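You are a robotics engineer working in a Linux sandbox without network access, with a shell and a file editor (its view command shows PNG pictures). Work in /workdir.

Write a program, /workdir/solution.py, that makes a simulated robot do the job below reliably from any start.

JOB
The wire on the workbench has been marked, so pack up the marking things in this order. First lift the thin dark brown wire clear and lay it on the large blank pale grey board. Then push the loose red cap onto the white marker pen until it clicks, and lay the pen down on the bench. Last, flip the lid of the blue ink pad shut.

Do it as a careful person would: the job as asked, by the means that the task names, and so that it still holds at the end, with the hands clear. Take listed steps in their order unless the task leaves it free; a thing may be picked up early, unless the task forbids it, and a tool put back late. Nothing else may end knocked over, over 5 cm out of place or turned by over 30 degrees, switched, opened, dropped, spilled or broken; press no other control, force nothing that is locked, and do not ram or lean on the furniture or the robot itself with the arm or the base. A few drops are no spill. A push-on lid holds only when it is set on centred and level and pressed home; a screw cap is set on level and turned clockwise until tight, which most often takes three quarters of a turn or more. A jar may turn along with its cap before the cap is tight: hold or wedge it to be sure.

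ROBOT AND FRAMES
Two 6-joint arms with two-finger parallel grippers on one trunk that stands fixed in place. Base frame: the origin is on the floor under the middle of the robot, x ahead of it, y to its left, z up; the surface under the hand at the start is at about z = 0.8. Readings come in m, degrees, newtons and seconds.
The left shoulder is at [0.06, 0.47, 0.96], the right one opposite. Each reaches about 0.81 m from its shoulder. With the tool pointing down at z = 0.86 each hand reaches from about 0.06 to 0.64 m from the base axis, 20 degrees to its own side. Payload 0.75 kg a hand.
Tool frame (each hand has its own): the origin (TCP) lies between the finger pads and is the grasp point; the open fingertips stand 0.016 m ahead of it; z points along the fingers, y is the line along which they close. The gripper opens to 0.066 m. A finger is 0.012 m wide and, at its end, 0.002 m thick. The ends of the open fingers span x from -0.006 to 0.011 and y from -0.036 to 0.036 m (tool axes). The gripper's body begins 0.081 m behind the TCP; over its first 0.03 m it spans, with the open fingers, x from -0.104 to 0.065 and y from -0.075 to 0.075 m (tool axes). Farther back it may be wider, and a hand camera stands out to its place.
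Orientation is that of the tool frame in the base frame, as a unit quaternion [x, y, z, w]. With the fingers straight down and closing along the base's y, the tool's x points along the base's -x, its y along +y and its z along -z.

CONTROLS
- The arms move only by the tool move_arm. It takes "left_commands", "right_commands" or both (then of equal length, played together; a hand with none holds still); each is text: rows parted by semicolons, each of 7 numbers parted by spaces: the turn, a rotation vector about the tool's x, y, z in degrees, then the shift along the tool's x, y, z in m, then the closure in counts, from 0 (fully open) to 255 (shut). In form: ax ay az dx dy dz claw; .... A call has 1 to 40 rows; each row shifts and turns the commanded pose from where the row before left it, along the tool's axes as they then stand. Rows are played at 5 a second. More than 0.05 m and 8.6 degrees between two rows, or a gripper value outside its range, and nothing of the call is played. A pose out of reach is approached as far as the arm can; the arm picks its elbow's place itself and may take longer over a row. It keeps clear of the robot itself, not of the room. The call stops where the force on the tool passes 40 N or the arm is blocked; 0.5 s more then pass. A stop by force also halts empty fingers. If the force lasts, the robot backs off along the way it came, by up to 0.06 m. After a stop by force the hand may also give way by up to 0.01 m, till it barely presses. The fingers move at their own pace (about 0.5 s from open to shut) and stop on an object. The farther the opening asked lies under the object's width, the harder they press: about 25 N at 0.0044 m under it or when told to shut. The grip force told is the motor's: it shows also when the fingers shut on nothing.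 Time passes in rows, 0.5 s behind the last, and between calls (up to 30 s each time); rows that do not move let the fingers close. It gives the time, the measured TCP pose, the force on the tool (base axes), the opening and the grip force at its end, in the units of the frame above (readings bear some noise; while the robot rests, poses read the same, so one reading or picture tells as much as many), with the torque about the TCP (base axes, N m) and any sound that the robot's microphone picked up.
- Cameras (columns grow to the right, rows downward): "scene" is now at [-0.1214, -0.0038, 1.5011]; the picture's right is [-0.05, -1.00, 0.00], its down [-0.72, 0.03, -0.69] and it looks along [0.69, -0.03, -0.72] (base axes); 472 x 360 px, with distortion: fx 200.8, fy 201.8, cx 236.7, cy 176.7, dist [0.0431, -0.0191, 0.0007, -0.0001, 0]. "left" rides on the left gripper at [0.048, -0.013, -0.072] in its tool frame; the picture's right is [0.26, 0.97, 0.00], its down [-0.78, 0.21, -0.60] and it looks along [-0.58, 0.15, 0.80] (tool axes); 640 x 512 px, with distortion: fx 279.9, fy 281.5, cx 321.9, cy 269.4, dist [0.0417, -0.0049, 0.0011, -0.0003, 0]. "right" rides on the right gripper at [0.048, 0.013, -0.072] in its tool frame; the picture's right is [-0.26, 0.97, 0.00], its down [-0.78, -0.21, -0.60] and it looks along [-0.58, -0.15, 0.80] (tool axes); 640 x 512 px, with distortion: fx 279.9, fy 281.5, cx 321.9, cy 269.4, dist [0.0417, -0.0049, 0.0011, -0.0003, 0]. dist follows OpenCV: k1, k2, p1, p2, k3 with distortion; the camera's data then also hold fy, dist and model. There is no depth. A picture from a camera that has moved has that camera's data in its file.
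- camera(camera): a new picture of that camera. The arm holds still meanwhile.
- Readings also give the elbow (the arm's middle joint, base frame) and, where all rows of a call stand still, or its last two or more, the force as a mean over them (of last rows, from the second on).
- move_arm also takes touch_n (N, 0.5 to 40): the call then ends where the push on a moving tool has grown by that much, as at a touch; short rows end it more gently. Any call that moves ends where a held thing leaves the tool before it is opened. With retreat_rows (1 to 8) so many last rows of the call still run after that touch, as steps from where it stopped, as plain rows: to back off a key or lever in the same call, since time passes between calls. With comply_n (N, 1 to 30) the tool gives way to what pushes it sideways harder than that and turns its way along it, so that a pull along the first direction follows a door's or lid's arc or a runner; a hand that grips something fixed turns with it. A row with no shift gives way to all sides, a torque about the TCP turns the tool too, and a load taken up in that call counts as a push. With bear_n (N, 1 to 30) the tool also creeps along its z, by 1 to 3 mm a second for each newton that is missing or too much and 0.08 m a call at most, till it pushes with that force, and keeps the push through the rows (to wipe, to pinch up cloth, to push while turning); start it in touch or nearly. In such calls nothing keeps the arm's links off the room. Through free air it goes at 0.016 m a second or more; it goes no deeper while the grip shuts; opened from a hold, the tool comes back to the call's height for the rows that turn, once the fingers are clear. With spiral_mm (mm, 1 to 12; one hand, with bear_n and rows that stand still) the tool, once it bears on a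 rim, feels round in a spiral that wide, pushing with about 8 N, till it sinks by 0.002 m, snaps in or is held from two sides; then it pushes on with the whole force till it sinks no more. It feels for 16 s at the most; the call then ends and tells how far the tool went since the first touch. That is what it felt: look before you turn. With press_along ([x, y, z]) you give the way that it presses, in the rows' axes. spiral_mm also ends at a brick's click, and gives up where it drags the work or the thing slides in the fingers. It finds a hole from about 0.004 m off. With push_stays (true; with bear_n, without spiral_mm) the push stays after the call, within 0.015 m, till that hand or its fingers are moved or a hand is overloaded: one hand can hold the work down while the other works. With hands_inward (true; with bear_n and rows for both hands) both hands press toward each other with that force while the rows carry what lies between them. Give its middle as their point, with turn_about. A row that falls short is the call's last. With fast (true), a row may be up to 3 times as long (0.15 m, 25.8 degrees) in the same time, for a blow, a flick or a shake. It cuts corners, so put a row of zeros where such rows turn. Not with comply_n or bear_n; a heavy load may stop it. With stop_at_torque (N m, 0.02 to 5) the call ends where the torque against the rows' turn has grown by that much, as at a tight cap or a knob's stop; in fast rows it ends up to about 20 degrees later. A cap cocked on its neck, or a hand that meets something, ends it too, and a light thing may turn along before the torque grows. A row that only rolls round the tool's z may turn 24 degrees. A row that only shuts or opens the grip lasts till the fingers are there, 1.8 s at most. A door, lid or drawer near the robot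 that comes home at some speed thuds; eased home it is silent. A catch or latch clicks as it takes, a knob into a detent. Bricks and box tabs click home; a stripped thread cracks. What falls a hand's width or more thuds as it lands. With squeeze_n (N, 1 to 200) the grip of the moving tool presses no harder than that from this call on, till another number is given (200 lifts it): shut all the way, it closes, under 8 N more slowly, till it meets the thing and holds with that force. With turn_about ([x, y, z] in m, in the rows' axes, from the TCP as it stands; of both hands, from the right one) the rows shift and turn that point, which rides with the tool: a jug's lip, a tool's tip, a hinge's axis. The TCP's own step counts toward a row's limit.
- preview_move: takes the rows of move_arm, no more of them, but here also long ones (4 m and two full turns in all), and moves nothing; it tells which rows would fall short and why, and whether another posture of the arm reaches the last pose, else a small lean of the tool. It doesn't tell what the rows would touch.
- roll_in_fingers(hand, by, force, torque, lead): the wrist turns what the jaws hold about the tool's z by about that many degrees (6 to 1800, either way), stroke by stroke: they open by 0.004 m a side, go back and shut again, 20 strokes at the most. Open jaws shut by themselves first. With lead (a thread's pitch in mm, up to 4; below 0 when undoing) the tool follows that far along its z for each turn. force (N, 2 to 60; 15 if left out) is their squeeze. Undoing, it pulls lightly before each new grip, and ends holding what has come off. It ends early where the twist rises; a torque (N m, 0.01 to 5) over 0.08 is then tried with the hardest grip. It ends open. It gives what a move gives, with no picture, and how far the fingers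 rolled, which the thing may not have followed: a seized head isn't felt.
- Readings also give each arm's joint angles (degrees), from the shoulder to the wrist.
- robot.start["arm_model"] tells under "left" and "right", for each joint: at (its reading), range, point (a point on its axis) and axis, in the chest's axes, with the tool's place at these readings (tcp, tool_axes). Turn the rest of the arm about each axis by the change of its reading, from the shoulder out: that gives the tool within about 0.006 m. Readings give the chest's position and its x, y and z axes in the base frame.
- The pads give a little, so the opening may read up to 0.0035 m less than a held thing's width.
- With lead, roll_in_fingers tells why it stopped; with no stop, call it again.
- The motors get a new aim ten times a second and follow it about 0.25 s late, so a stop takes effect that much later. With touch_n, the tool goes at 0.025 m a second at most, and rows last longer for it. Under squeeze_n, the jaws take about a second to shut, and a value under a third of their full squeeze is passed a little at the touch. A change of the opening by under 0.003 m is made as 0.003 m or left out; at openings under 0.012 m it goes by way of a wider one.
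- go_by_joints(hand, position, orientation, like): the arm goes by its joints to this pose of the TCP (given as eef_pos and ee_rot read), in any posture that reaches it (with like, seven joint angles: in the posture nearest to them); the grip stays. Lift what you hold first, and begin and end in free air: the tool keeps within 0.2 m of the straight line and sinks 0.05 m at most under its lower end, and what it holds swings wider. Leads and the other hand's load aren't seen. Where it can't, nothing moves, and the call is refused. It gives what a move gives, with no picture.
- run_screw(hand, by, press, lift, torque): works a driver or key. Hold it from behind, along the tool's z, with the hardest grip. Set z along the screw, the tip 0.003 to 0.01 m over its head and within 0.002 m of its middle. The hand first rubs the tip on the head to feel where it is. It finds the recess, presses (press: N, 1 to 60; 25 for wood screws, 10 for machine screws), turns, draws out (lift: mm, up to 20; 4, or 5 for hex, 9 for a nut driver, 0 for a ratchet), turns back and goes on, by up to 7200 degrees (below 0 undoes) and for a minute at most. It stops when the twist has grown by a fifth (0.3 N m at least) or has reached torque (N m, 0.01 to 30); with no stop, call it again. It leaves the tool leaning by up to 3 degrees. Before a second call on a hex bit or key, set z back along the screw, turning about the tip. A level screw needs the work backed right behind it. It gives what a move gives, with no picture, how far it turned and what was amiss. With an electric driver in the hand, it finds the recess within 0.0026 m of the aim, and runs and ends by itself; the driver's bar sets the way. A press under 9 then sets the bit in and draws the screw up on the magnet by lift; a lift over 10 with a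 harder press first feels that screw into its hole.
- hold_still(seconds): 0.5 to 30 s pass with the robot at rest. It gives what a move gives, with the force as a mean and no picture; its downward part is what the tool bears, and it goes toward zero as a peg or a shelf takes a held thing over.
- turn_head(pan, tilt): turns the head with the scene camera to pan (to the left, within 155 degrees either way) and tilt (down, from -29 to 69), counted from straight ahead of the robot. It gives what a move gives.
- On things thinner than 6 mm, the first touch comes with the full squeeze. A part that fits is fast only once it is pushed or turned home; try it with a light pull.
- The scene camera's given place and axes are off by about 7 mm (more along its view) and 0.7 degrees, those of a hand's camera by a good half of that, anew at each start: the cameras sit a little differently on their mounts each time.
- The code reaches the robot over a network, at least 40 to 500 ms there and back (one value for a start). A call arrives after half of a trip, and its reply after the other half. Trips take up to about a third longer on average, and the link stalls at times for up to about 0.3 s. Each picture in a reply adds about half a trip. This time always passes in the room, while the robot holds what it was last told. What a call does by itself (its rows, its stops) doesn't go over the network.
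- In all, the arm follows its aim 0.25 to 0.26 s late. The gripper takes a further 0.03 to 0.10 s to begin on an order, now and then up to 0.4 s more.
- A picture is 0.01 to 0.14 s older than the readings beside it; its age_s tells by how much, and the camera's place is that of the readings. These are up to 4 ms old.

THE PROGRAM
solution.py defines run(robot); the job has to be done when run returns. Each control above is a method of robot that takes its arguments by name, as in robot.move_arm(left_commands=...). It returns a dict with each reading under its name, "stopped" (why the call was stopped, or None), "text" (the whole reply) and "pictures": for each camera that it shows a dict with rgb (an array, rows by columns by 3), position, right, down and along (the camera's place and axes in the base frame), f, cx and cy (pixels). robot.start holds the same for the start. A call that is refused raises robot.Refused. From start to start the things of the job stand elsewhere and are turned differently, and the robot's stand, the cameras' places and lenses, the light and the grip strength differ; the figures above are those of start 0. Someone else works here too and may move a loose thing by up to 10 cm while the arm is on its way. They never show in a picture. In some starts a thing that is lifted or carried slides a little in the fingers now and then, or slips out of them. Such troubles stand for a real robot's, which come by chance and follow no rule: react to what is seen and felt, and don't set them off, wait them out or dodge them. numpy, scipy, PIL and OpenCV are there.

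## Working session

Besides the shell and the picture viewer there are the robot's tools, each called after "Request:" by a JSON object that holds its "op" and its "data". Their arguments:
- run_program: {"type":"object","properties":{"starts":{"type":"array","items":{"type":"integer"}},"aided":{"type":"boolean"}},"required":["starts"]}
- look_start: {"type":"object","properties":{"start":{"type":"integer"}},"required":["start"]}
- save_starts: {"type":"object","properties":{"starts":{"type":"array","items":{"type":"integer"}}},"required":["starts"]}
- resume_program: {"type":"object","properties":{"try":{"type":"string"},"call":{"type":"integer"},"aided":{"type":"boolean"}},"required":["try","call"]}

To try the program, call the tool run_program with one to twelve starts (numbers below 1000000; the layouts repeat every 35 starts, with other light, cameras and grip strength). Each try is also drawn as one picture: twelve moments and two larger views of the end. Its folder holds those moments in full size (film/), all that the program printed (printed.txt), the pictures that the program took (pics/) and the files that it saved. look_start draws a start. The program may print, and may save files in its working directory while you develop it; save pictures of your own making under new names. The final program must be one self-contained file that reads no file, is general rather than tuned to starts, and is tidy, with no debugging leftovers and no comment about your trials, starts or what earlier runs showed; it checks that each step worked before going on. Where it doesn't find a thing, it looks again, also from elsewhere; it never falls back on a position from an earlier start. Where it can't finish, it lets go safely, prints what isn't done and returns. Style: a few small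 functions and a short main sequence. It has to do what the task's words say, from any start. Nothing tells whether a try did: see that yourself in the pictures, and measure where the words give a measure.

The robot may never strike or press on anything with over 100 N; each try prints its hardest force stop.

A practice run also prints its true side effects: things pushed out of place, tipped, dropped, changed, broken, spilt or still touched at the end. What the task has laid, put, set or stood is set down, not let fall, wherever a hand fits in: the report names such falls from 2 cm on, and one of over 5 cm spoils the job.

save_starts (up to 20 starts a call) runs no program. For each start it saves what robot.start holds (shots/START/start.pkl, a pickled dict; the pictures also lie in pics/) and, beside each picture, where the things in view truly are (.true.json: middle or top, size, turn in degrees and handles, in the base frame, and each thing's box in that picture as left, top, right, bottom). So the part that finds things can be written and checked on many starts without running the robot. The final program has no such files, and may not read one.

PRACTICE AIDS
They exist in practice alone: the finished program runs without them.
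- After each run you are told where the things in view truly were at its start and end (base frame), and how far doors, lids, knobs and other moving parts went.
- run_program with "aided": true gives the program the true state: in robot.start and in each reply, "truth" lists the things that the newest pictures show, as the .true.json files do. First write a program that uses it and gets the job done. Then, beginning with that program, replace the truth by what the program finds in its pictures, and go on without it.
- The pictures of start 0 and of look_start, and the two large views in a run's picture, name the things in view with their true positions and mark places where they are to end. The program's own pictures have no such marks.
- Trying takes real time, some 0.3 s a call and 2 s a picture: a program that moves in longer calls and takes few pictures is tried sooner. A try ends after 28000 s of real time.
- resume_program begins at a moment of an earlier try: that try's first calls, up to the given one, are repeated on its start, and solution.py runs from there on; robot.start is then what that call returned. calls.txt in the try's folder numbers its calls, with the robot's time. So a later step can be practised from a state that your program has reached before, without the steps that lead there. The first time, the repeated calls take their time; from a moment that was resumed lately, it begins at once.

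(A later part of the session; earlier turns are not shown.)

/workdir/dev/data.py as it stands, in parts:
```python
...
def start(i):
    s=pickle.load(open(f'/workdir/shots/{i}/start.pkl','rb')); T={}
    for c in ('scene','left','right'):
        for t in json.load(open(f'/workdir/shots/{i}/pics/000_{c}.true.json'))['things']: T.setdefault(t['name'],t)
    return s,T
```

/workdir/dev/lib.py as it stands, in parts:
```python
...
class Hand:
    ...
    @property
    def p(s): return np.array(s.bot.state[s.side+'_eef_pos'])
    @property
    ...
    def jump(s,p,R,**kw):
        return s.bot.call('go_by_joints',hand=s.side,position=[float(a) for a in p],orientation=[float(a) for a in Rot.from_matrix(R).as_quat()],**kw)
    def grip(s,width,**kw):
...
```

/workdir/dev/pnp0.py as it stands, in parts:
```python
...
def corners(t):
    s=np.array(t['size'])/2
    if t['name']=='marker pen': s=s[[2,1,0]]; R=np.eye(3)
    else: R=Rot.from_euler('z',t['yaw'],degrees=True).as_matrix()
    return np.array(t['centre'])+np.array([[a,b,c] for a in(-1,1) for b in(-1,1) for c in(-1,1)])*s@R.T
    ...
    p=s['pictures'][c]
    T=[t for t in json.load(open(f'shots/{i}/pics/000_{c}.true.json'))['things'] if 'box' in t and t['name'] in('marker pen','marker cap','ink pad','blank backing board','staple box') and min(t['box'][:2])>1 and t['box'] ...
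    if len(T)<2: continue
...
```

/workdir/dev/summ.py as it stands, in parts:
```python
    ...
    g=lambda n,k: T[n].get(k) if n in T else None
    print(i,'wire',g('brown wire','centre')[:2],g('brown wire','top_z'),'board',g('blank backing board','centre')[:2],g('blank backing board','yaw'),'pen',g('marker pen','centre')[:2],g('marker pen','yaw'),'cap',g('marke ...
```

View /workdir/dev/m.png

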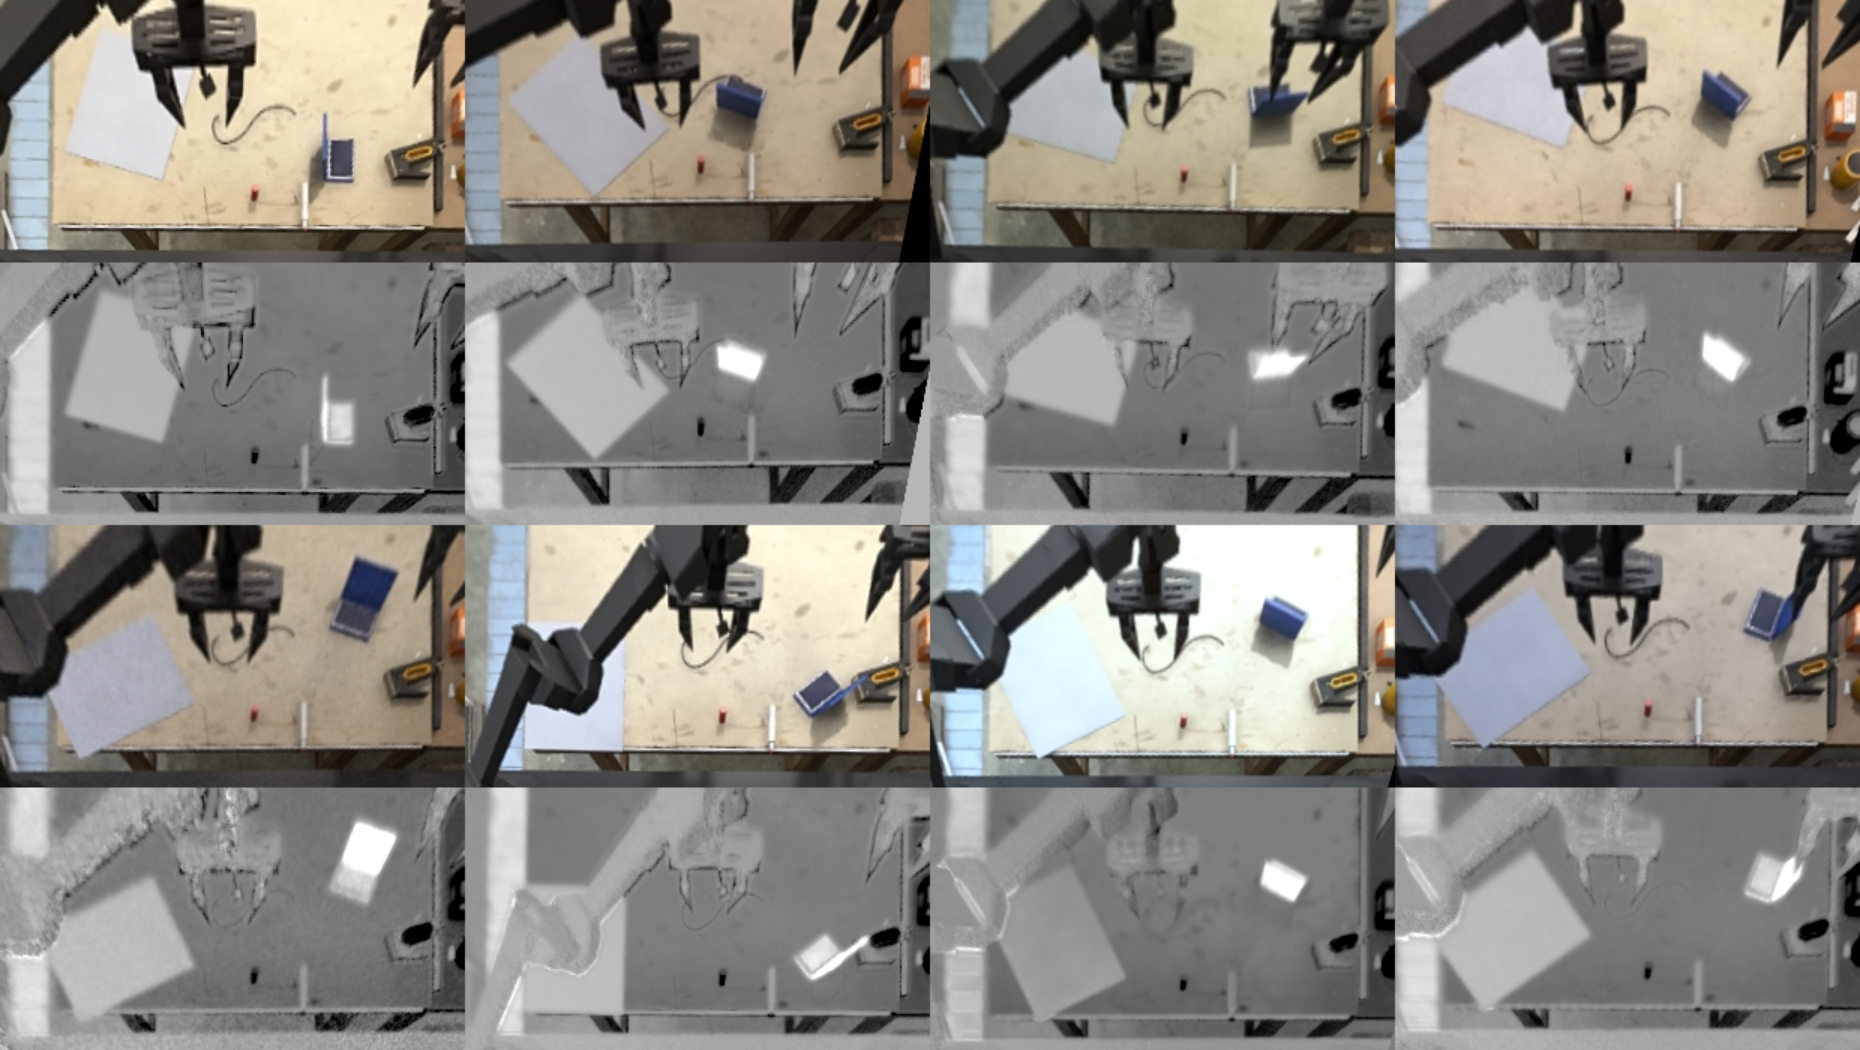

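```bash
cd /workdir; mkdir -p src; cat > src/a_core.py <<'E'
"""Pack up the marking things: wire onto the board, cap onto the pen, ink pad shut."""
from collections import namedtuple

import cv2
import numpy as np
from scipy import ndimage
from scipy.optimize import least_squares
from scipy.spatial.transform import Rotation

UP = np.array([0.0, 0.0, 1.0])
BENCH = 0.8
SHOULDER = {"left": np.array([0.06, 0.47, 0.96]), "right": np.array([0.06, -0.47, 0.96])}
UPPER_ARM, FOREARM, WRIST = 0.306, 0.3, 0.2
FINGERTIP, JAWS = 0.016, 0.066


class Failed(Exception):
    """A step can't be finished."""


# ---------------------------------------------------------------- geometry

class Pose(namedtuple("Pose", "p R")):
    """A place p and the axes R (as columns) of a tool or a thing."""

    def __call__(self, points):
        return np.asarray(points) @ self.R.T + self.p

    def __mul__(self, other):
        return Pose(self(other.p), self.R @ other.R)

    def inverse(self):
        return Pose(-self.R.T @ self.p, self.R.T)

    def moved(self, shift):
        return Pose(self.p + shift, self.R)

    @property
    def z(self):
        return self.R[:, 2]


def norm(v):
    return np.linalg.norm(v, axis=-1)


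def unit(v):
    return np.asarray(v, float) / np.expand_dims(norm(v) + 1e-12, -1)


def heading(degrees):
    return np.array([np.cos(np.radians(degrees)), np.sin(np.radians(degrees)), 0.0])


def bearing(v):
    return np.degrees(np.arctan2(v[1], v[0]))


def angle(a, b):
    return np.degrees(np.arccos(np.clip(unit(a) @ unit(b), -1, 1)))


def turn(axis, degrees):
    return Rotation.from_rotvec(unit(axis) * np.radians(degrees)).as_matrix()


def swing(a, b):
    """The least rotation that takes direction a to direction b."""
    return turn(np.cross(a, b) + [1e-9, 0, 0], angle(a, b))


def attitude(head, lean=0.0):
    """Tool axes: fingers down, camera looking toward head, fingers leaning that way by lean."""
    ahead = heading(head)
    across = np.cross(UP, ahead)
    return turn(across, -lean) @ np.column_stack([-ahead, across, -UP])


def box(xs, ys, zs):
    return np.array([(x, y, z) for x in xs for y in ys for z in zs], float)


def lathe(*profile):
    """Corner points of a convex turned part, from (place along z, radius) pairs."""
    return np.array([r * heading(a) + z * UP for z, r in profile for a in range(0, 360, 9)])
E
cat > src/b_vision.py <<'E'


# ---------------------------------------------------------------- pictures

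def ramp(x, low, high):
    return np.clip((x - low) / (high - low), 0, 1)


def blueness(tone):
    return tone[..., 2] - tone[..., 0]


def is_red(tone):
    return ramp(tone[..., 0] - tone[..., 1:].max(-1), 0.15, 0.45)


def is_white(tone):
    return ramp(blueness(tone), 0.02, 0.12) * ramp(tone.mean(-1), -1.4, -0.9)


def is_blue(tone):
    return ramp(tone[..., 2] - tone[..., :2].max(-1), 0.25, 0.45)


# A thing is a list of convex parts, each with a test of its colour.
PEN_RADIUS, PEN_BUTT, PEN_SHOULDER, PEN_NIB = 0.0092, -0.061, 0.029, 0.061
PEN = [(lathe((PEN_BUTT, 0.008), (PEN_BUTT + 0.001, PEN_RADIUS), (PEN_SHOULDER, PEN_RADIUS)), is_white),
       (lathe((PEN_SHOULDER, 0.0061), (0.046, 0.0061), (0.051, 0.0032)), is_white),
       (lathe((0.051, 0.002), (0.058, 0.002), (PEN_NIB, 0.0007)), is_red)]
CAP_RADIUS, CAP_HALF = 0.009, 0.02
CAP = [(lathe((-CAP_HALF, CAP_RADIUS), (CAP_HALF - 0.001, CAP_RADIUS), (CAP_HALF, 0.008)), is_red)]


class View:
    """A picture with its camera. Its tones are log colours relative to the bench's colour."""

    def __init__(self, picture, shift=0.0):
        axes = np.column_stack([picture["right"], picture["down"], picture["along"]])
        self.pose = Pose(np.array(picture["position"]) + shift, Rotation.from_matrix(axes).as_matrix())
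        self.lens = np.array([[picture["f"], 0, picture["cx"]],
                              [0, picture.get("fy", picture["f"]), picture["cy"]], [0, 0, 1]])
        self.dist = np.array(picture.get("dist", np.zeros(5)), float)
        self.rgb = cv2.GaussianBlur(picture["rgb"].astype(np.float32), (0, 0), 0.6)
        self.bench = self.bench_colour()
        self.tone = self.tones(self.rgb)

    def bench_colour(self):
        grid = box(np.arange(0.3, 0.8, 0.01), np.arange(-0.4, 0.4, 0.01), [BENCH])
        colours = self.sample(self.rgb, self.pixels(grid)[:, None])[:, 0]
        colours = colours[colours.sum(1) >= 0.7 * np.percentile(colours.sum(1), 98)]
        warmth = (colours[:, 0] + 8) / (colours[:, 2] + 8)
        return np.median(colours[warmth >= np.percentile(warmth, 30)], axis=0)

    def tones(self, rgb):
        return np.log((rgb + 8) / (self.bench + 8))

    def pixels(self, points):
        local = self.pose.inverse()(points)
        flat = local[..., :2] / np.maximum(local[..., 2:], 1e-4)
        r2 = np.minimum(norm(flat)[..., None] ** 2, 3.0)
        k1, k2, p1, p2, k3 = self.dist
        flat = flat * (1 + r2 * (k1 + r2 * (k2 + r2 * k3)) + 2 * (flat @ [[p2], [p1]]).clip(-0.1, 0.1)) + r2 * [p2, p1]
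        return (flat * self.lens.diagonal()[:2] + self.lens[:2, 2]).clip(-2e4, 2e4)

    def ray(self, pixel):
        flat = cv2.undistortPoints(np.array([[pixel]], float), self.lens, self.dist)[0, 0]
        return self.pose.R @ unit([*flat, 1.0])

    def at_height(self, pixel, z):
        ray = self.ray(pixel)
        return self.pose.p + ray * (z - self.pose.p[2]) / min(ray[2], -0.01)

    def sees(self, pixels, margin=3):
        return ((pixels >= margin) & (pixels < np.array(self.rgb.shape[1::-1]) - margin)).all(-1)

    @staticmethod
    def sample(image, pixels):
        return cv2.remap(image, pixels.astype(np.float32), None, cv2.INTER_LINEAR)

    def silhouette(self, thing, pose):
        mask = np.zeros(self.rgb.shape[:2], np.uint8)
        for part, _ in thing:
            hull = cv2.convexHull(np.int32(8 * self.pixels(pose(part))))
            cv2.fillConvexPoly(mask, hull, 1, shift=3)
        return mask


def outline(view, part, pose):
    """Points on the part's outline in the view, with their outward directions in the picture."""
    corners = pose(part)
    hull = cv2.convexHull(np.float32(view.pixels(corners)), returnPoints=False)[:, 0]
    ring = view.pixels(corners[hull])
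    sides = np.roll(ring, -1, 0) - ring
    run = np.r_[0, np.cumsum(norm(sides))]
    at = np.linspace(0, run[-1], int(np.clip(run[-1] / 2.5, 12, 300)), endpoint=False)
    side = np.searchsorted(run, at, side="right") - 1
    share = ((at - run[side]) / norm(sides)[side])[:, None]
    points = corners[hull][side] * (1 - share) + corners[np.roll(hull, -1)][side] * share
    return points, unit(sides[side][:, ::-1] * [1, -1])


def find_edges(view, pixels, outward, colour, reach):
    """For each outline pixel: how far outward the thing's edge shows, and how clearly."""
    steps = np.arange(-reach - 2, reach + 2.1, 0.5)
    lines = pixels[:, None] + steps[:, None] * outward[:, None]
    along = outward[:, None, ::-1] * [1, -1]
    rgb = sum(view.sample(view.rgb, lines + k * along) for k in (-1, 0, 1)) / 3
    like = colour(view.tones(rgb))
    jump = rgb[:, 6:-2] - rgb[:, 2:-6]
    jump = norm(jump - 0.6 * jump.mean(-1, keepdims=True))
    peak = jump >= ndimage.maximum_filter1d(jump, 5, axis=1)
    clear = peak * np.tanh(jump / 15) * like[:, :-8] * (1 - 0.7 * like[:, 8:])
    best = np.argmax(clear * np.exp(-(steps[4:-4] / reach) ** 2), axis=1).clip(1, jump.shape[1] - 2)
    rows = np.arange(len(best))
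    before, top, after = (jump[rows, best + k] for k in (-1, 0, 1))
    fine = (0.25 * (after - before) / np.maximum(2 * top - before - after, 1e-3)).clip(-0.25, 0.25)
    return steps[4:-4][best] + fine, clear[rows, best]


def edge_equations(view, things, poses, reach):
    """Per thing: outline points, their pixel shift per metre moved, the edges' offsets and clarity."""
    covered = np.max([view.silhouette(thing, pose) for thing, pose in zip(things, poses)], axis=0)
    found = []
    for thing, pose in zip(things, poses):
        columns = []
        for part, colour in thing:
            points, outward = outline(view, part, pose)
            pixels = view.pixels(points)
            free = view.sees(pixels) & (view.sample(covered, (pixels + 2 * outward)[None])[0] == 0)
            slopes = [((view.pixels(points + 1e-5 * d) - pixels) * outward).sum(1) / 1e-5 for d in np.eye(3)]
            rows = np.column_stack([points, *slopes, *find_edges(view, pixels, outward, colour, reach)])
            columns.append(rows[free])
        found.append(np.vstack(columns))
    return found


def fit(views, things, poses, slack=(0.02, 10.0), reaches=(10, 8, 6, 4, 3, 3, 2, 2)):
    """Move the things till their outlines lie on the edges in the views.

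    The first view's camera is trusted; the others' cameras are corrected along with the things.
    slack is the doubt in m and degrees. Gives the poses and, per view and thing, the share of
    the outline that was found.
    """
    state = list(poses) + [view.pose for view in views[1:]]
    weight = np.tile(np.repeat([1 / slack[0], 1 / np.radians(slack[1])], 3), len(state)) ** 2
    total = np.zeros(len(weight))
    for reach in reaches:
        pivot = np.mean([pose.p for pose in state[:len(things)]], axis=0)
        pivots = [pose.p for pose in state[:len(things)]] + [pivot] * (len(views) - 1)
        blocks, shares = [], np.zeros((len(views), len(things)))
        for v, view in enumerate(views):
            for t, rows in enumerate(edge_equations(view, things, state, reach)):
                block = np.zeros((len(rows), len(weight) + 2))
                for k, sign in [(t, 1)] + [(len(things) + v - 1, -1)] * (v > 0):
                    lever = np.cross(rows[:, :3] - pivots[k], rows[:, 3:6])
                    block[:, 6 * k:6 * k + 6] = sign * np.c_[rows[:, 3:6], lever]
                block[:, -2:] = rows[:, 6:]
                blocks.append(block)
                shares[v, t] = np.sum((abs(rows[:, 6]) < 1) & (rows[:, 7] > 0.15)) / max(len(rows), 20)
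        rows = np.vstack(blocks)
        slopes, offsets, clarity = rows[:, :-2], rows[:, -2], rows[:, -1]
        step = np.zeros(len(weight))
        for scale in np.geomspace(reach, max(0.15 * reach, 0.5), 6):
            trust = 0.3 * clarity / (1 + ((offsets - slopes @ step) / scale) ** 2) ** 2
            step = np.linalg.solve(slopes.T * trust @ slopes + np.diag(weight),
                                   slopes.T * trust @ offsets - weight * total)
        total += step
        for k, (shift, twist) in enumerate(step.reshape(-1, 2, 3)):
            R = Rotation.from_rotvec(twist).as_matrix()
            state[k] = Pose(pivots[k] + R @ (state[k].p - pivots[k]) + shift, R @ state[k].R)
        for view, pose in zip(views[1:], state[len(things):]):
            view.pose = pose
    return state[:len(things)], shares
E
cat > dev/build.py <<'E'
import glob
open('/workdir/dev/main.py','w').write(''.join(open(f).read() for f in sorted(glob.glob('/workdir/src/*.py'))))
E
cat > dev/viz.py <<'E'
import pickle,cv2,numpy as np
import main as M
from main import *
np.set_printoptions(precision=4,suppress=True,linewidth=200)
def load(f):
    d=pickle.load(open(f,'rb')); return d
def hand(d,side):
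    s=d['state']; return Pose(np.array(s[side+'_eef_pos']),Rotation.from_quat(s[side+'_ee_rot']).as_matrix())
def draw(view,things,poses,size=400,pad=15,full=False):
    uv=np.vstack([view.pixels(p(part)) for t,p in zip(things,poses) for part,_ in t]); H,W=view.rgb.shape[:2]
    lo=np.maximum(uv.min(0)-pad,0); hi=np.minimum(uv.max(0)+pad,[W,H])
    if full or (hi<=lo).any(): lo=np.zeros(2); hi=np.array([W,H])
    c=(lo+hi)/2; k=size/(hi-lo).max()
    A=np.array([[k,0,size/2-k*c[0]],[0,k,size/2-k*c[1]]])
    im=cv2.warpAffine(view.rgb[...,::-1].clip(0,255).astype(np.uint8),A,(size,size),flags=cv2.INTER_CUBIC)
    for rows in edge_equations(view,things,poses,2):
        for r in rows:
            u=A@np.r_[view.pixels(r[:3]),1]; ok=abs(r[6])<1 and r[7]>.15
            cv2.circle(im,(int(round(u[0])),int(round(u[1]))),1,(0,200,0) if ok else (255,0,255),-1)
    return im
def sheet(ims,cols,f='/workdir/dev/m.png'):
    ims=list(ims)
    while len(ims)%cols: ims.append(ims[0]*0)
    cv2.imwrite(f,np.vstack([np.hstack(ims[i:i+cols]) for i in range(0,len(ims),cols)]))
def label(im,t):
    cv2.putText(im,t,(3,14),0,0.45,(0,0,0),3); cv2.putText(im,t,(3,14),0,0.45,(0,255,255),1); return im
E
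python3 dev/build.py; cd dev; python3 - <<'E'
from viz import *
import time
ims=[]
lying=swing(UP,heading(180))
for f,nib in [('004_start3/001_right_pen_a',(360,248)),('004_start3/002_right_pen_b',(343,235)),('004_start3/003_right_pen_c',(386,343)),('004_start3/010_left_cap_d',(130,46))]:
    d=load(f'../runs/{f}.pkl'); v=View(d['pic']); a=heading(180)
    p=Pose(v.at_height(nib,.809)-.061*a,lying); t=time.time()
    (q,),sh=fit([v],[PEN],[p],reaches=(16,14,12,10,8,6,4,3,3,2,2)); print(f,q.p,q.z,sh,time.time()-t,v.bench)
    ims.append(draw(v,[PEN],[q],480))
for f,c in [('004_start3/007_left_cap_a',(317,173)),('004_start3/008_left_cap_b',(315,220)),('004_start3/009_left_cap_c',(315,226)),('005_start5/009_left_meet',(316,262))]:
    d=load(f'../runs/{f}.pkl'); v=View(d['pic']); H=hand(d,'left')
    p=Pose(v.at_height(c,.82),np.eye(3)) if 'meet' not in f else H*Pose(.012*unit([.42,0,.9]),swing(UP,-unit([.42,0,.9])))
    (q,),sh=fit([v],[CAP],[p],reaches=(16,14,12,10,8,6,4,3,3,2,2)); print(f,q.p,q.z,sh,(H.inverse()*q).p,(H.inverse()*q).z)
    ims.append(draw(v,[CAP],[q],480))
sheet(ims,4)
E
```

```text
004_start3/001_right_pen_a [ 0.3023 -0.1882  0.8077] [-0.9963 -0.0836 -0.0175] [[0.9496]] 0.05114912986755371 [190.7684 177.7914 158.5151]
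004_start3/002_right_pen_b [ 0.3057 -0.1864  0.8103] [-0.9991 -0.0426 -0.0006] [[0.1006]] 0.04882192611694336 [0. 0. 0.]
004_start3/003_right_pen_c [ 0.3046 -0.1893  0.8089] [-0.9961 -0.088   0.0004] [[0.8746]] 0.04372572898864746 [197.7208 184.2818 164.4367]
004_start3/010_left_cap_d [ 0.2892 -0.158   0.8072] [-0.9909  0.0891 -0.1006] [[0.8547]] 0.033954620361328125 [199.0978 183.282  164.0232]
004_start3/007_left_cap_a [ 0.3248 -0.0494  0.8157] [-0.0053 -0.0864  0.9962] [[1.]] [ 0.0068 -0.0035  0.0602] [-0.4865 -0.0444 -0.8725]
004_start3/008_left_cap_b [ 0.3231 -0.0482  0.8181] [-0.0092 -0.0657  0.9978] [[0.9366]] [ 0.0105 -0.0038  0.0065] [-0.4721 -0.0416 -0.8806]
004_start3/009_left_cap_c [ 0.3228 -0.0472  0.8206] [ 0.0404 -0.0256  0.9989] [[0.6986]] [ 0.0088 -0.004   0.0029] [-0.4605  0.0228 -0.8874]
005_start5/009_left_meet [ 0.3947 -0.068   1.003 ] [0.1128 0.3994 0.9098] [[0.5676]] [-0.0075  0.0002  0.016 ] [-0.2516 -0.0387 -0.9671]
```

View /workdir/dev/m.png

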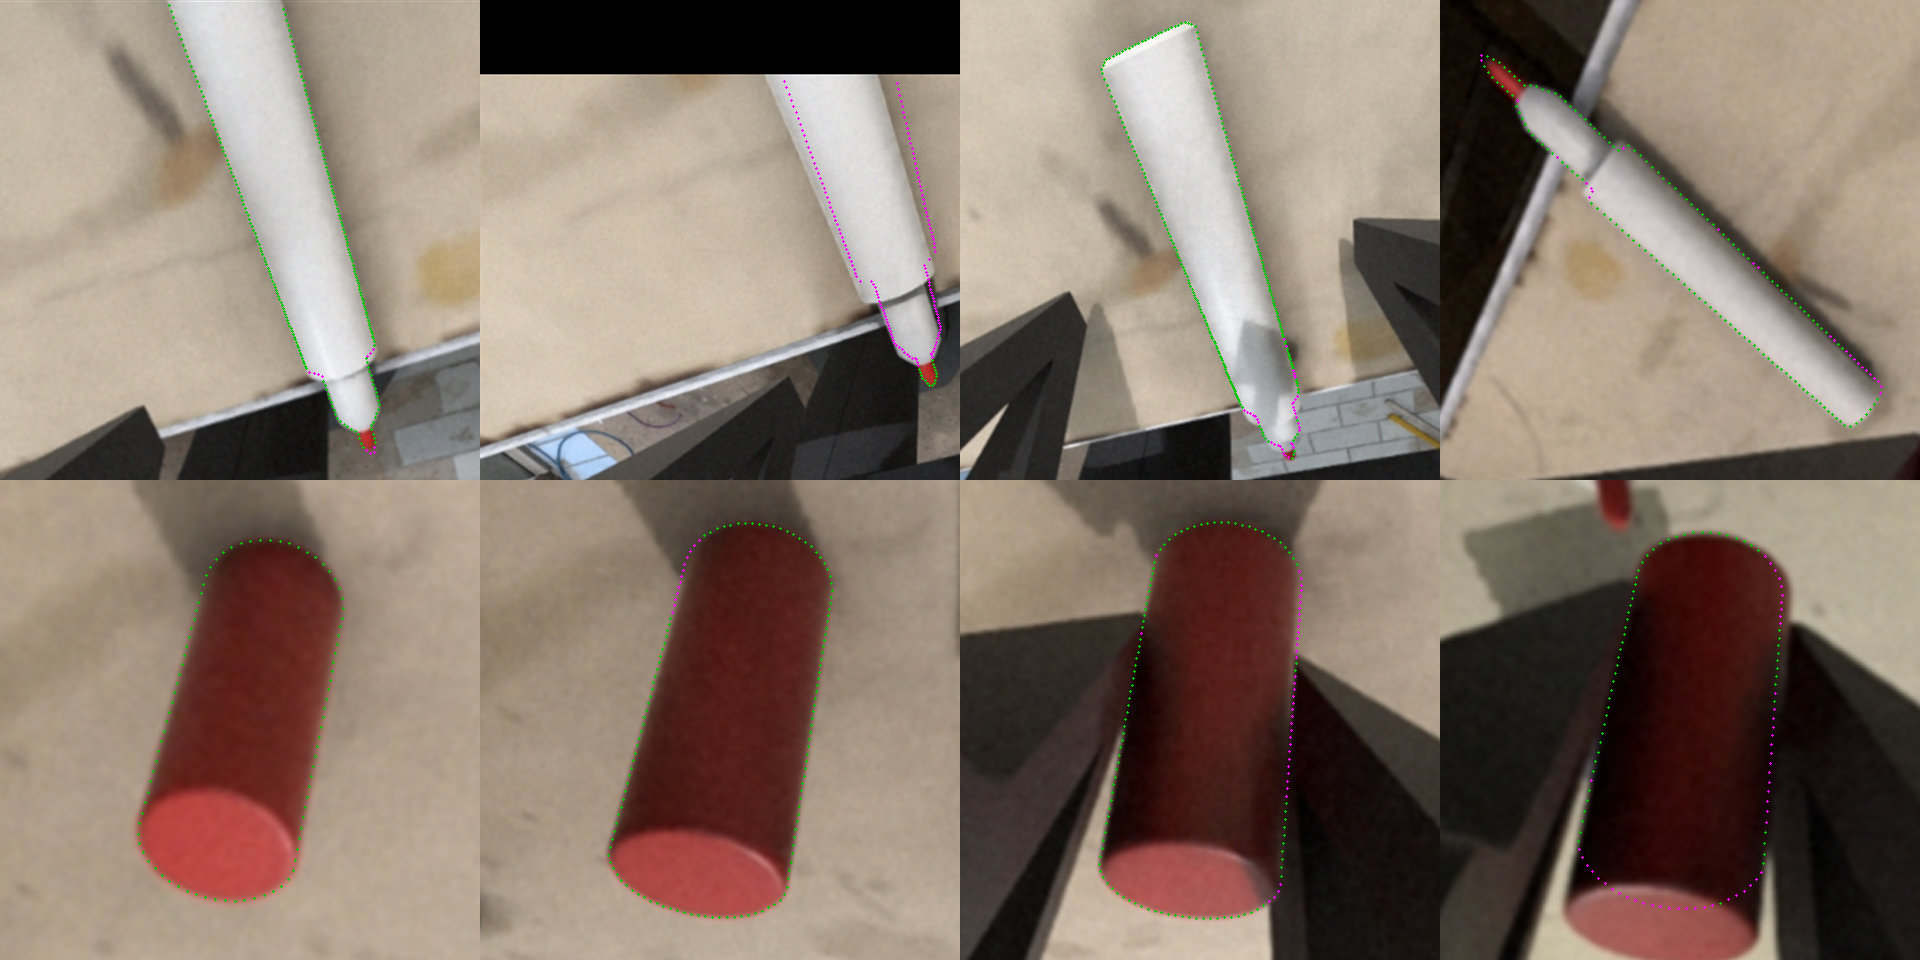

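```bash
cd /workdir; python3 - <<'E'
import re
s=open('src/b_vision.py').read()
a=s.index('    def bench_colour'); b=s.index('    def tones')
s=s[:a]+'''    def bench_colour(self):
        height, width = self.rgb.shape[:2]
        pixels = box(range(0, width, 8), range(0, height, 8), [0])[:, :2]
        spots = self.at_height(pixels, BENCH)
        on_bench = (abs(spots[:, 0] - 0.56) < 0.3) & (abs(spots[:, 1]) < 0.45)
        colours = self.sample(self.rgb, pixels[None])[0][on_bench | (on_bench.sum() < 50)]
        colours = colours[colours.sum(1) >= 0.7 * np.percentile(colours.sum(1), 95)]
        warmth = (colours[:, 0] + 8) / (colours[:, 2] + 8)
        return np.median(colours[warmth >= np.percentile(warmth, 90) - 0.1], axis=0)

'''+s[b:]
a=s.index('    def ray('); b=s.index('    def sees')
s=s[:a]+'''    def at_height(self, pixels, z):
        flat = cv2.undistortPoints(np.reshape(pixels, (-1, 1, 2)).astype(float), self.lens, self.dist)
        rays = np.c_[flat[:, 0], np.ones(len(flat))] @ self.pose.R.T
        spots = self.pose.p + rays * (z - self.pose.p[2]) / np.minimum(rays[:, 2:], -0.01)
        return spots.reshape(np.shape(pixels)[:-1] + (3,))

'''+s[b:]
s=s.replace('def __init__(self, picture, shift=0.0):','def __init__(self, picture, mount=Pose(np.zeros(3), np.eye(3))):')
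s=s.replace('np.array(picture["position"]) + shift, Rotation.from_matrix(axes).as_matrix())','np.array(picture["position"]), Rotation.from_matrix(axes).as_matrix()) * mount')
s=s.replace('''def is_blue(tone):''','''def is_dark(tone):
    return ramp(-tone.max(-1), 0.45, 0.8)


def is_blue(tone):''')
s=s.replace("(1 - 0.7 * like[:, 8:])","(1 - (0.7 if colour is is_white else 0.95) * like[:, 8:])")
open('src/b_vision.py','w').write(s)
E
python3 dev/build.py; cd dev; cat > fing.py <<'E'
from viz import *; from data import *
def fingers(xa,xb,a,b,c,t=.002):
    return [(np.vstack([box([-xa,xb],[s*.033,s*(.033+t)],[.016]),box([-xa-a,xb+b],[s*.033,s*(.033+t+c)],[-.008])]),is_dark) for s in(-1,1)]
V=[]
for i in range(0,35,2):
    s,T=start(i)
    for c in('left','right'): V.append((View(s['pictures'][c]),hand({'state':s},c)))
x=np.array([.006,.006,.003,.004,.012])
def run(x,P=None):
    return [fit([v],[fingers(*x)],[H if P is None else P[k]],(0.004,0.4),(24,20,12,6,3,2) if P is None else (3,2,2)) for k,(v,H) in enumerate(V)]
o=run(x); P=[q[0][0] for q in o]; best=np.mean([q[1] for q in o]); print(best)
for st in (.002,.001,.0005):
  for rep in range(2):
    for k in (4,2,3,0,1):
        for sg in(1,-1):
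            y=x.copy(); y[k]+=sg*st*(.3 if k<2 else 1); o2=run(y,P); m=np.mean([q[1] for q in o2])
            if m>best: best=m;x=y;o=o2;P=[q[0][0] for q in o]; break
  print(x,best)
o=run(x)
D=np.array([(H.inverse()*q[0][0]).p for (v,H),q in zip(V,o)])*1000
print(D[0::2].mean(0),D[1::2].mean(0),D.std(0)); print(np.array([q[1][0,0] for q in o]).round(2))
sheet([draw(V[k][0],[fingers(*x)],o[k][0],480) for k in(0,1,2,3,7,9,22,23)],4)
E
time python3 fing.py
```

```text
0.4164338207513985
[0.0054 0.0054 0.001  0.004  0.012 ] 0.47754320282283275
[0.0051 0.0054 0.001  0.004  0.013 ] 0.48183716120255177
[0.005  0.0056 0.0015 0.004  0.0125] 0.4892745146722275
[ 3.8328  0.4335 -2.5368] [ 2.1317 -0.5441  0.9492] [3.3801 2.8739 4.3461]
[0.53 0.37 0.56 0.38 0.55 0.44 0.53 0.48 0.56 0.47 0.57 0.35 0.55 0.42 0.56 0.46 0.52 0.49 0.53 0.49 0.56 0.43 0.55 0.43 0.5  0.45 0.54 0.52 0.55 0.33 0.55 0.44 0.51 0.36 0.55 0.44]
real	0m14.876s
user	0m14.261s
sys	0m0.457s
```

View /workdir/dev/m.png

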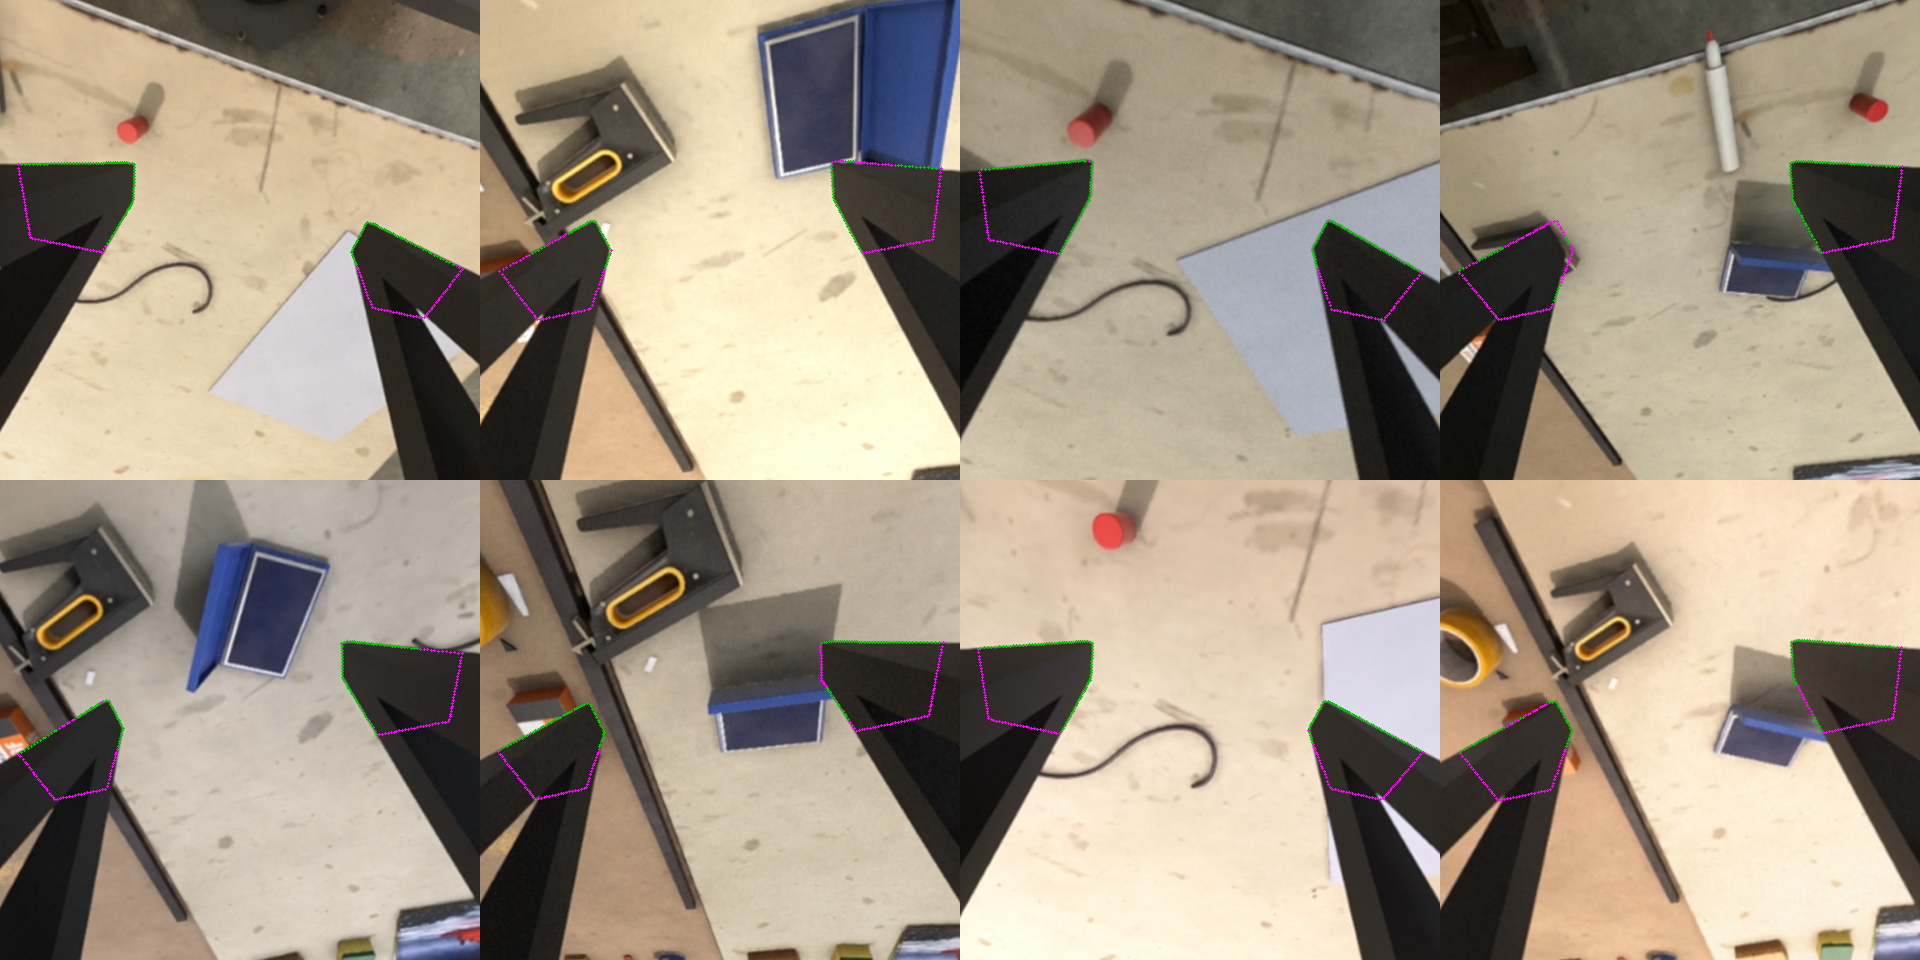

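```bash
cd /workdir; python3 - <<'E'
s=open('src/b_vision.py').read()
s=s.replace("return ramp(tone[..., 0] - tone[..., 1:].max(-1), 0.15, 0.45)","return ramp(tone[..., 0] - tone[..., 1] - np.maximum(tone[..., 1] - tone[..., 2], 0), 0.15, 0.45)")
s=s.replace("0.029, 0.061","0.0305, 0.061")
s=s.replace('''

class View:''','''TIPS = [(np.vstack([box([-0.0025, 0.008], [side * 0.033, side * 0.035], [FINGERTIP]),
                    box([-0.004, 0.012], [side * 0.033, side * 0.0475], [-0.008])]), is_dark) for side in (-1, 1)]
BOARD_HALF = np.array([0.17, 0.132])
WIRE_RADIUS, WIRE_LENGTH = 0.003, 0.28
HINGE, LID_WIDTH, PAD_TOP = np.array([0.0, 0.036, 0.008]), 0.074, 0.016
LID = box([-0.056, 0.056], [-LID_WIDTH, 0.001], [0, PAD_TOP - HINGE[2]])


def lid_pose(degrees):
    return Pose(HINGE, turn([-1, 0, 0], degrees))


def ink_pad(degrees):
    return [(box([-0.055, 0.055], [-0.036, 0.036], [0, 0.012]), is_blue), (lid_pose(degrees)(LID), is_blue)]


CELL = 0.002
GRID = np.stack(np.meshgrid(np.arange(0.16, 0.88, CELL), np.arange(-0.58, 0.6, CELL), [0.0], indexing="ij"), -1)[:, :, 0]


class View:''')
s=s.replace('''    def silhouette(self''','''    def plan(self, z):
        """The tones as seen from straight above, on the GRID at height z."""
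        return self.tones(self.sample(self.rgb, self.pixels(GRID + z * UP)))

    def silhouette(self''')
open('src/b_vision.py','w').write(s)
E
cat > src/c_find.py <<'E'


# ---------------------------------------------------------------- finding the things

def disc(diameter):
    return cv2.getStructuringElement(cv2.MORPH_ELLIPSE, (int(diameter / CELL) | 1,) * 2)


def bar_mean(image, degrees, length, width, aside=0.0):
    """Mean of a plan over a bar round each cell."""
    cells = int(np.hypot(length, width + 2 * abs(aside)) / CELL / 2) + 1
    offsets = (np.moveaxis(np.mgrid[-cells:cells + 1, -cells:cells + 1], 0, -1)) * CELL
    inside = ((abs(offsets @ heading(degrees)[:2]) <= length / 2)
              & (abs(offsets @ heading(degrees + 90)[:2] - aside) <= width / 2))
    return cv2.filter2D(np.float32(image), -1, np.float32(inside / inside.sum()), borderType=cv2.BORDER_CONSTANT)


def best_bar(score, degrees):
    """Score, place and heading of the best cell, given a function from heading to a plan of scores."""
    peaks = [(scores.max(), scores.argmax(), d) for d in degrees for scores in [score(d)]]
    value, cell, d = max(peaks)
    return value, GRID.reshape(-1, 3)[cell], d


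def find_board(view):
    tone = view.plan(BENCH)
    blue = blueness(tone)
    vote = np.clip(blue - 0.05, -0.05, 0.1) * (tone.mean(-1) > -0.65) * (blue < 0.38)
    rim = np.maximum(vote, 0)
    value, place, degrees = best_bar(
        lambda d: bar_mean(vote + rim, d, *2 * BOARD_HALF) - 1.4 * bar_mean(rim, d, *2 * BOARD_HALF + 0.055),
        range(0, 180, 4))
    return Pose(place + (BENCH + 0.003) * UP, turn(UP, degrees)) if value > 0.012 else None


def find_wire(view, near=None):
    """Points along the wire: the longest, darkest thin line on a light ground."""
    tone = view.plan(BENCH + WIRE_RADIUS)
    light = tone.mean(-1)
    ground = cv2.morphologyEx(light, cv2.MORPH_CLOSE, disc(0.018))
    clutter = np.uint8((ground < -0.85) | (is_blue(tone) > 0.9))
    clutter = cv2.dilate(cv2.morphologyEx(clutter, cv2.MORPH_OPEN, disc(0.01)), disc(0.022))
    ridge = (ground - light) * (clutter == 0)
    crest = cv2.dilate(ridge, disc(0.014))
    thin = (ridge > 0.15) & (ridge > 0.6 * crest)
    labels, count = ndimage.label(cv2.dilate(np.uint8(thin), disc(0.006)), np.ones((3, 3)))
    best, wire = 0.0, None
    for label, window in enumerate(ndimage.find_objects(labels), 1):
        cells = (labels[window] == label) & thin[window]
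        cells &= ridge[window] > 0.45 * np.percentile(ridge[window][cells], 80)
        points = GRID[window][cells] + (BENCH + WIRE_RADIUS) * UP
        span = norm(np.ptp(points, axis=0))
        if not 0.04 < span < WIRE_LENGTH + 0.03 or (near is not None and norm(points - near).min() > 0.15):
            continue
        score = min(span, 0.2) * np.median(ridge[window][cells]) ** 2
        if score > best:
            best, wire = score, points
    return wire if best > 0.006 else None


def find_pen(view):
    """The lying pen's barrel: its middle and its heading, either way round."""
    tone = view.plan(BENCH + PEN_RADIUS)
    light = tone.mean(-1) > -0.8
    blue = np.clip(blueness(tone), 0, 0.15)
    white = blue * light * (blueness(tone) < 0.36)
    busy = np.where(light, blue, 0.07)
    value, place, degrees = best_bar(
        lambda d: bar_mean(white, d, 0.09, 0.013) - np.maximum(*(bar_mean(busy, d, 0.09, 0.008, a) for a in (-0.02, 0.02))),
        range(0, 180, 6))
    return Pose(place + (BENCH + PEN_RADIUS) * UP, swing(UP, heading(degrees))) if value > 0.035 else None


def blob(view, colour, z, least, most):
    """The largest patch of that colour over the bench with an area (square metres) in that range."""
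    mask = cv2.morphologyEx(np.uint8(colour(view.tone) > 0.5), cv2.MORPH_CLOSE, np.ones((3, 3)))
    _, labels, stats, middles = cv2.connectedComponentsWithStats(mask)
    spots = view.at_height(middles, z)
    areas = stats[:, 4] * (view.pose.inverse()(spots)[:, 2] / view.lens[0, 0]) ** 2
    good = (areas > least) & (areas < most) & (abs(spots[:, 0] - 0.53) < 0.33) & (abs(spots[:, 1]) < 0.52)
    good[0] = False
    return ndimage.binary_fill_holes(labels == np.argmax(areas * good)) if good.any() else None


def centroid(mask):
    return np.argwhere(mask).mean(0)[::-1]


def match(view, mask, thing, pose, unseen):
    """Slide the thing level till its silhouette lies on the mask. Gives the overlap and the pose."""
    middle = view.at_height(centroid(mask), pose.p[2])
    pose = Pose(middle, pose.R)
    for _ in range(3):
        shape = (view.silhouette(thing, pose) > 0) & ~unseen
        if not shape.any():
            return 0.0, pose
        overlap = (shape & mask).sum() / (shape | mask).sum()
        pose = pose.moved(middle - view.at_height(centroid(shape), pose.p[2]))
    return overlap, pose


def find_cap(view):
    """The cap, standing or lying; a lying one may be either way round."""
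    mask = blob(view, is_red, BENCH + 0.015, 1.5e-4, 2.5e-3)
    if mask is None:
        return None
    poses = [Pose((BENCH + CAP_HALF) * UP, np.eye(3))]
    poses += [Pose((BENCH + CAP_RADIUS) * UP, swing(UP, heading(d))) for d in range(0, 180, 15)]
    unseen = (is_dark(view.tone) > 0.9) & ~mask
    return max((match(view, mask, CAP, pose, unseen) for pose in poses), key=lambda m: m[0])[1]


Pad = namedtuple("Pad", "pose lid")


def find_pad(view, lids=(110,)):
    mask = blob(view, is_blue, BENCH + 0.02, 1.5e-3, 0.025)
    if mask is None:
        return None
    unseen = (is_dark(view.tone) > 0.9) & ~mask

    def best(options):
        return max((match(view, mask, ink_pad(lid), Pose(BENCH * UP, turn(UP, d)), unseen) + (d, lid)
                    for d, lid in options), key=lambda m: m[0])

    _, _, degrees, lid = best((d, lid) for d in range(0, 360, 10) for lid in lids)
    overlap, pose, _, lid = best((degrees + d, lid) for d in range(-6, 7, 2))
    return Pad(pose, lid) if overlap > 0.5 else None
E
python3 dev/build.py; cd dev; cat > t_find.py <<'E'
from viz import *; from data import *
import time,sys
def wrap(a,m): return (a+m/2)%m-m/2
def report(v,T,tag):
    out=[tag]; t=time.time()
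    e=lambda p,n: '%3.0f'%(1000*norm((p-T[n]['centre'])[:2]))
    b=find_board(v); out.append('board '+('   none ' if b is None else e(b.p,'blank backing board')+' %4.0f'%wrap(bearing(b.R[:,0])-T['blank backing board']['yaw'],180)))
    w=find_wire(v); out.append('wire '+('   none ' if w is None else e(w.mean(0),'brown wire')+' %4.0f'%(1000*norm(np.ptp(w,axis=0)))))
    p=find_pen(v); out.append('pen '+('   none ' if p is None else e(p.p-[.015,0,0],'marker pen')+' %4.0f'%wrap(bearing(p.z),180)))
    c=find_cap(v); out.append('cap '+(' none' if c is None else e(c.p,'marker cap')+' %d'%(c.z[2]>.5)))
    d=find_pad(v); out.append('pad '+('   none ' if d is None else e(d.pose.p,'ink pad')+' %4.0f'%wrap(bearing(d.pose.R[:,0])-T['ink pad']['yaw'],360)))
    print(' | '.join(out),'%.1fs'%(time.time()-t))
if __name__=='__main__':
  for i in range(35):
    s,T=start(i); report(View(s['pictures']['scene']),T,'%2d'%i)
E
python3 t_find.py
```

```text
 0 | board   7   -0 | wire 503  146 | pen  12   -0 | cap  10 1 | pad    none  2.1s
 1 | board  16   -1 | wire 327  175 | pen   2   -0 | cap   4 1 | pad    none  2.2s
 2 | board  16    2 | wire 308  128 | pen  17   -0 | cap  17 1 | pad  14   14 2.2s
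 3 | board   5    2 | wire 492  134 | pen   4   -0 | cap   7 1 | pad    none  2.4s
 4 | board  14   -0 | wire 492  150 | pen  17   -0 | cap   8 1 | pad  10   19 2.2s
 5 | board  20    1 | wire 499  132 | pen  15   -0 | cap  none | pad  35   36 2.2s
 6 | board  20   -1 | wire 513  152 | pen  19   -0 | cap  12 1 | pad    none  2.2s
 7 | board   6   -2 | wire 501  154 | pen  10   -0 | cap   5 1 | pad  19   19 2.2s
 8 | board  17   -0 | wire 507  150 | pen  19   -0 | cap  15 1 | pad  41   38 2.3s
 9 | board  10    1 | wire 513  146 | pen   8   -0 | cap   8 1 | pad    none  2.3s
10 | board   6   -1 | wire 511  126 | pen   8   -0 | cap   5 1 | pad  20   31 2.2s
11 | board  24    2 | wire 499  164 | pen   2   -0 | cap   2 1 | pad    none  2.3s
12 | board  14    2 | wire 513  144 | pen   8   -0 | cap  10 1 | pad    none  2.2s
13 | board  10    1 | wire 336  100 | pen   7   -0 | cap   6 1 | pad 105  180 2.2s
14 | board   8    2 | wire 291  298 | pen   6   -0 | cap   2 1 | pad  96  172 2.1s
15 | board   2   -0 | wire 489  163 | pen   4   -0 | cap   5 1 | pad  24  -18 2.2s
16 | board  61   -3 | wire 491  134 | pen  14   -0 | cap  13 1 | pad    none  2.2s
17 | board   6    4 | wire 325  168 | pen  10   -0 | cap  15 1 | pad  15   12 2.3s
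18 | board  12    1 | wire 507  138 | pen  15   -0 | cap  14 1 | pad    none  2.3s
19 | board  13   -2 | wire 501  138 | pen  14   -0 | cap   4 1 | pad  85  165 2.3s
20 | board   7   -0 | wire 308  224 | pen   8   -0 | cap  13 1 | pad    none  2.2s
21 | board  21    1 | wire 318  198 | pen  22   -0 | cap  13 1 | pad    none  2.2s
22 | board  15    2 | wire 545  250 | pen 202  -90 | cap  17 1 | pad  31    5 2.1s
23 | board   5    1 | wire 493  152 | pen   4   -0 | cap   6 1 | pad    none  2.1s
24 | board  17   -3 | wire 480  140 | pen   7   -0 | cap  11 1 | pad  88 -171 2.1s
25 | board  11    2 | wire 309  184 | pen  14   -0 | cap  10 1 | pad  56   80 2.0s
26 | board  16   -1 | wire 522  134 | pen  15   -0 | cap  16 1 | pad    none  2.1s
27 | board   8   -0 | wire 493  146 | pen   4   -0 | cap   3 1 | pad  49  -42 2.2s
28 | board  26   -3 | wire 513  148 | pen  13   -0 | cap  17 1 | pad  82 -177 2.1s
29 | board  11    2 | wire 503  144 | pen   7   -0 | cap  10 1 | pad  28  -25 2.3s
30 | board  25   -1 | wire 459   52 | pen   4   -0 | cap  14 1 | pad    none  2.1s
31 | board  22   -2 | wire 487  150 | pen  13   -0 | cap   9 1 | pad    none  2.3s
32 | board   5    2 | wire 507  116 | pen   6   -0 | cap   8 1 | pad  51  -50 2.3s
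33 | board  25    1 | wire 522  134 | pen  18   -0 | cap  20 0 | pad  77 -178 2.3s
34 | board  16   -2 | wire 641   52 | pen  10   -0 | cap  10 1 | pad    none  2.3s
```

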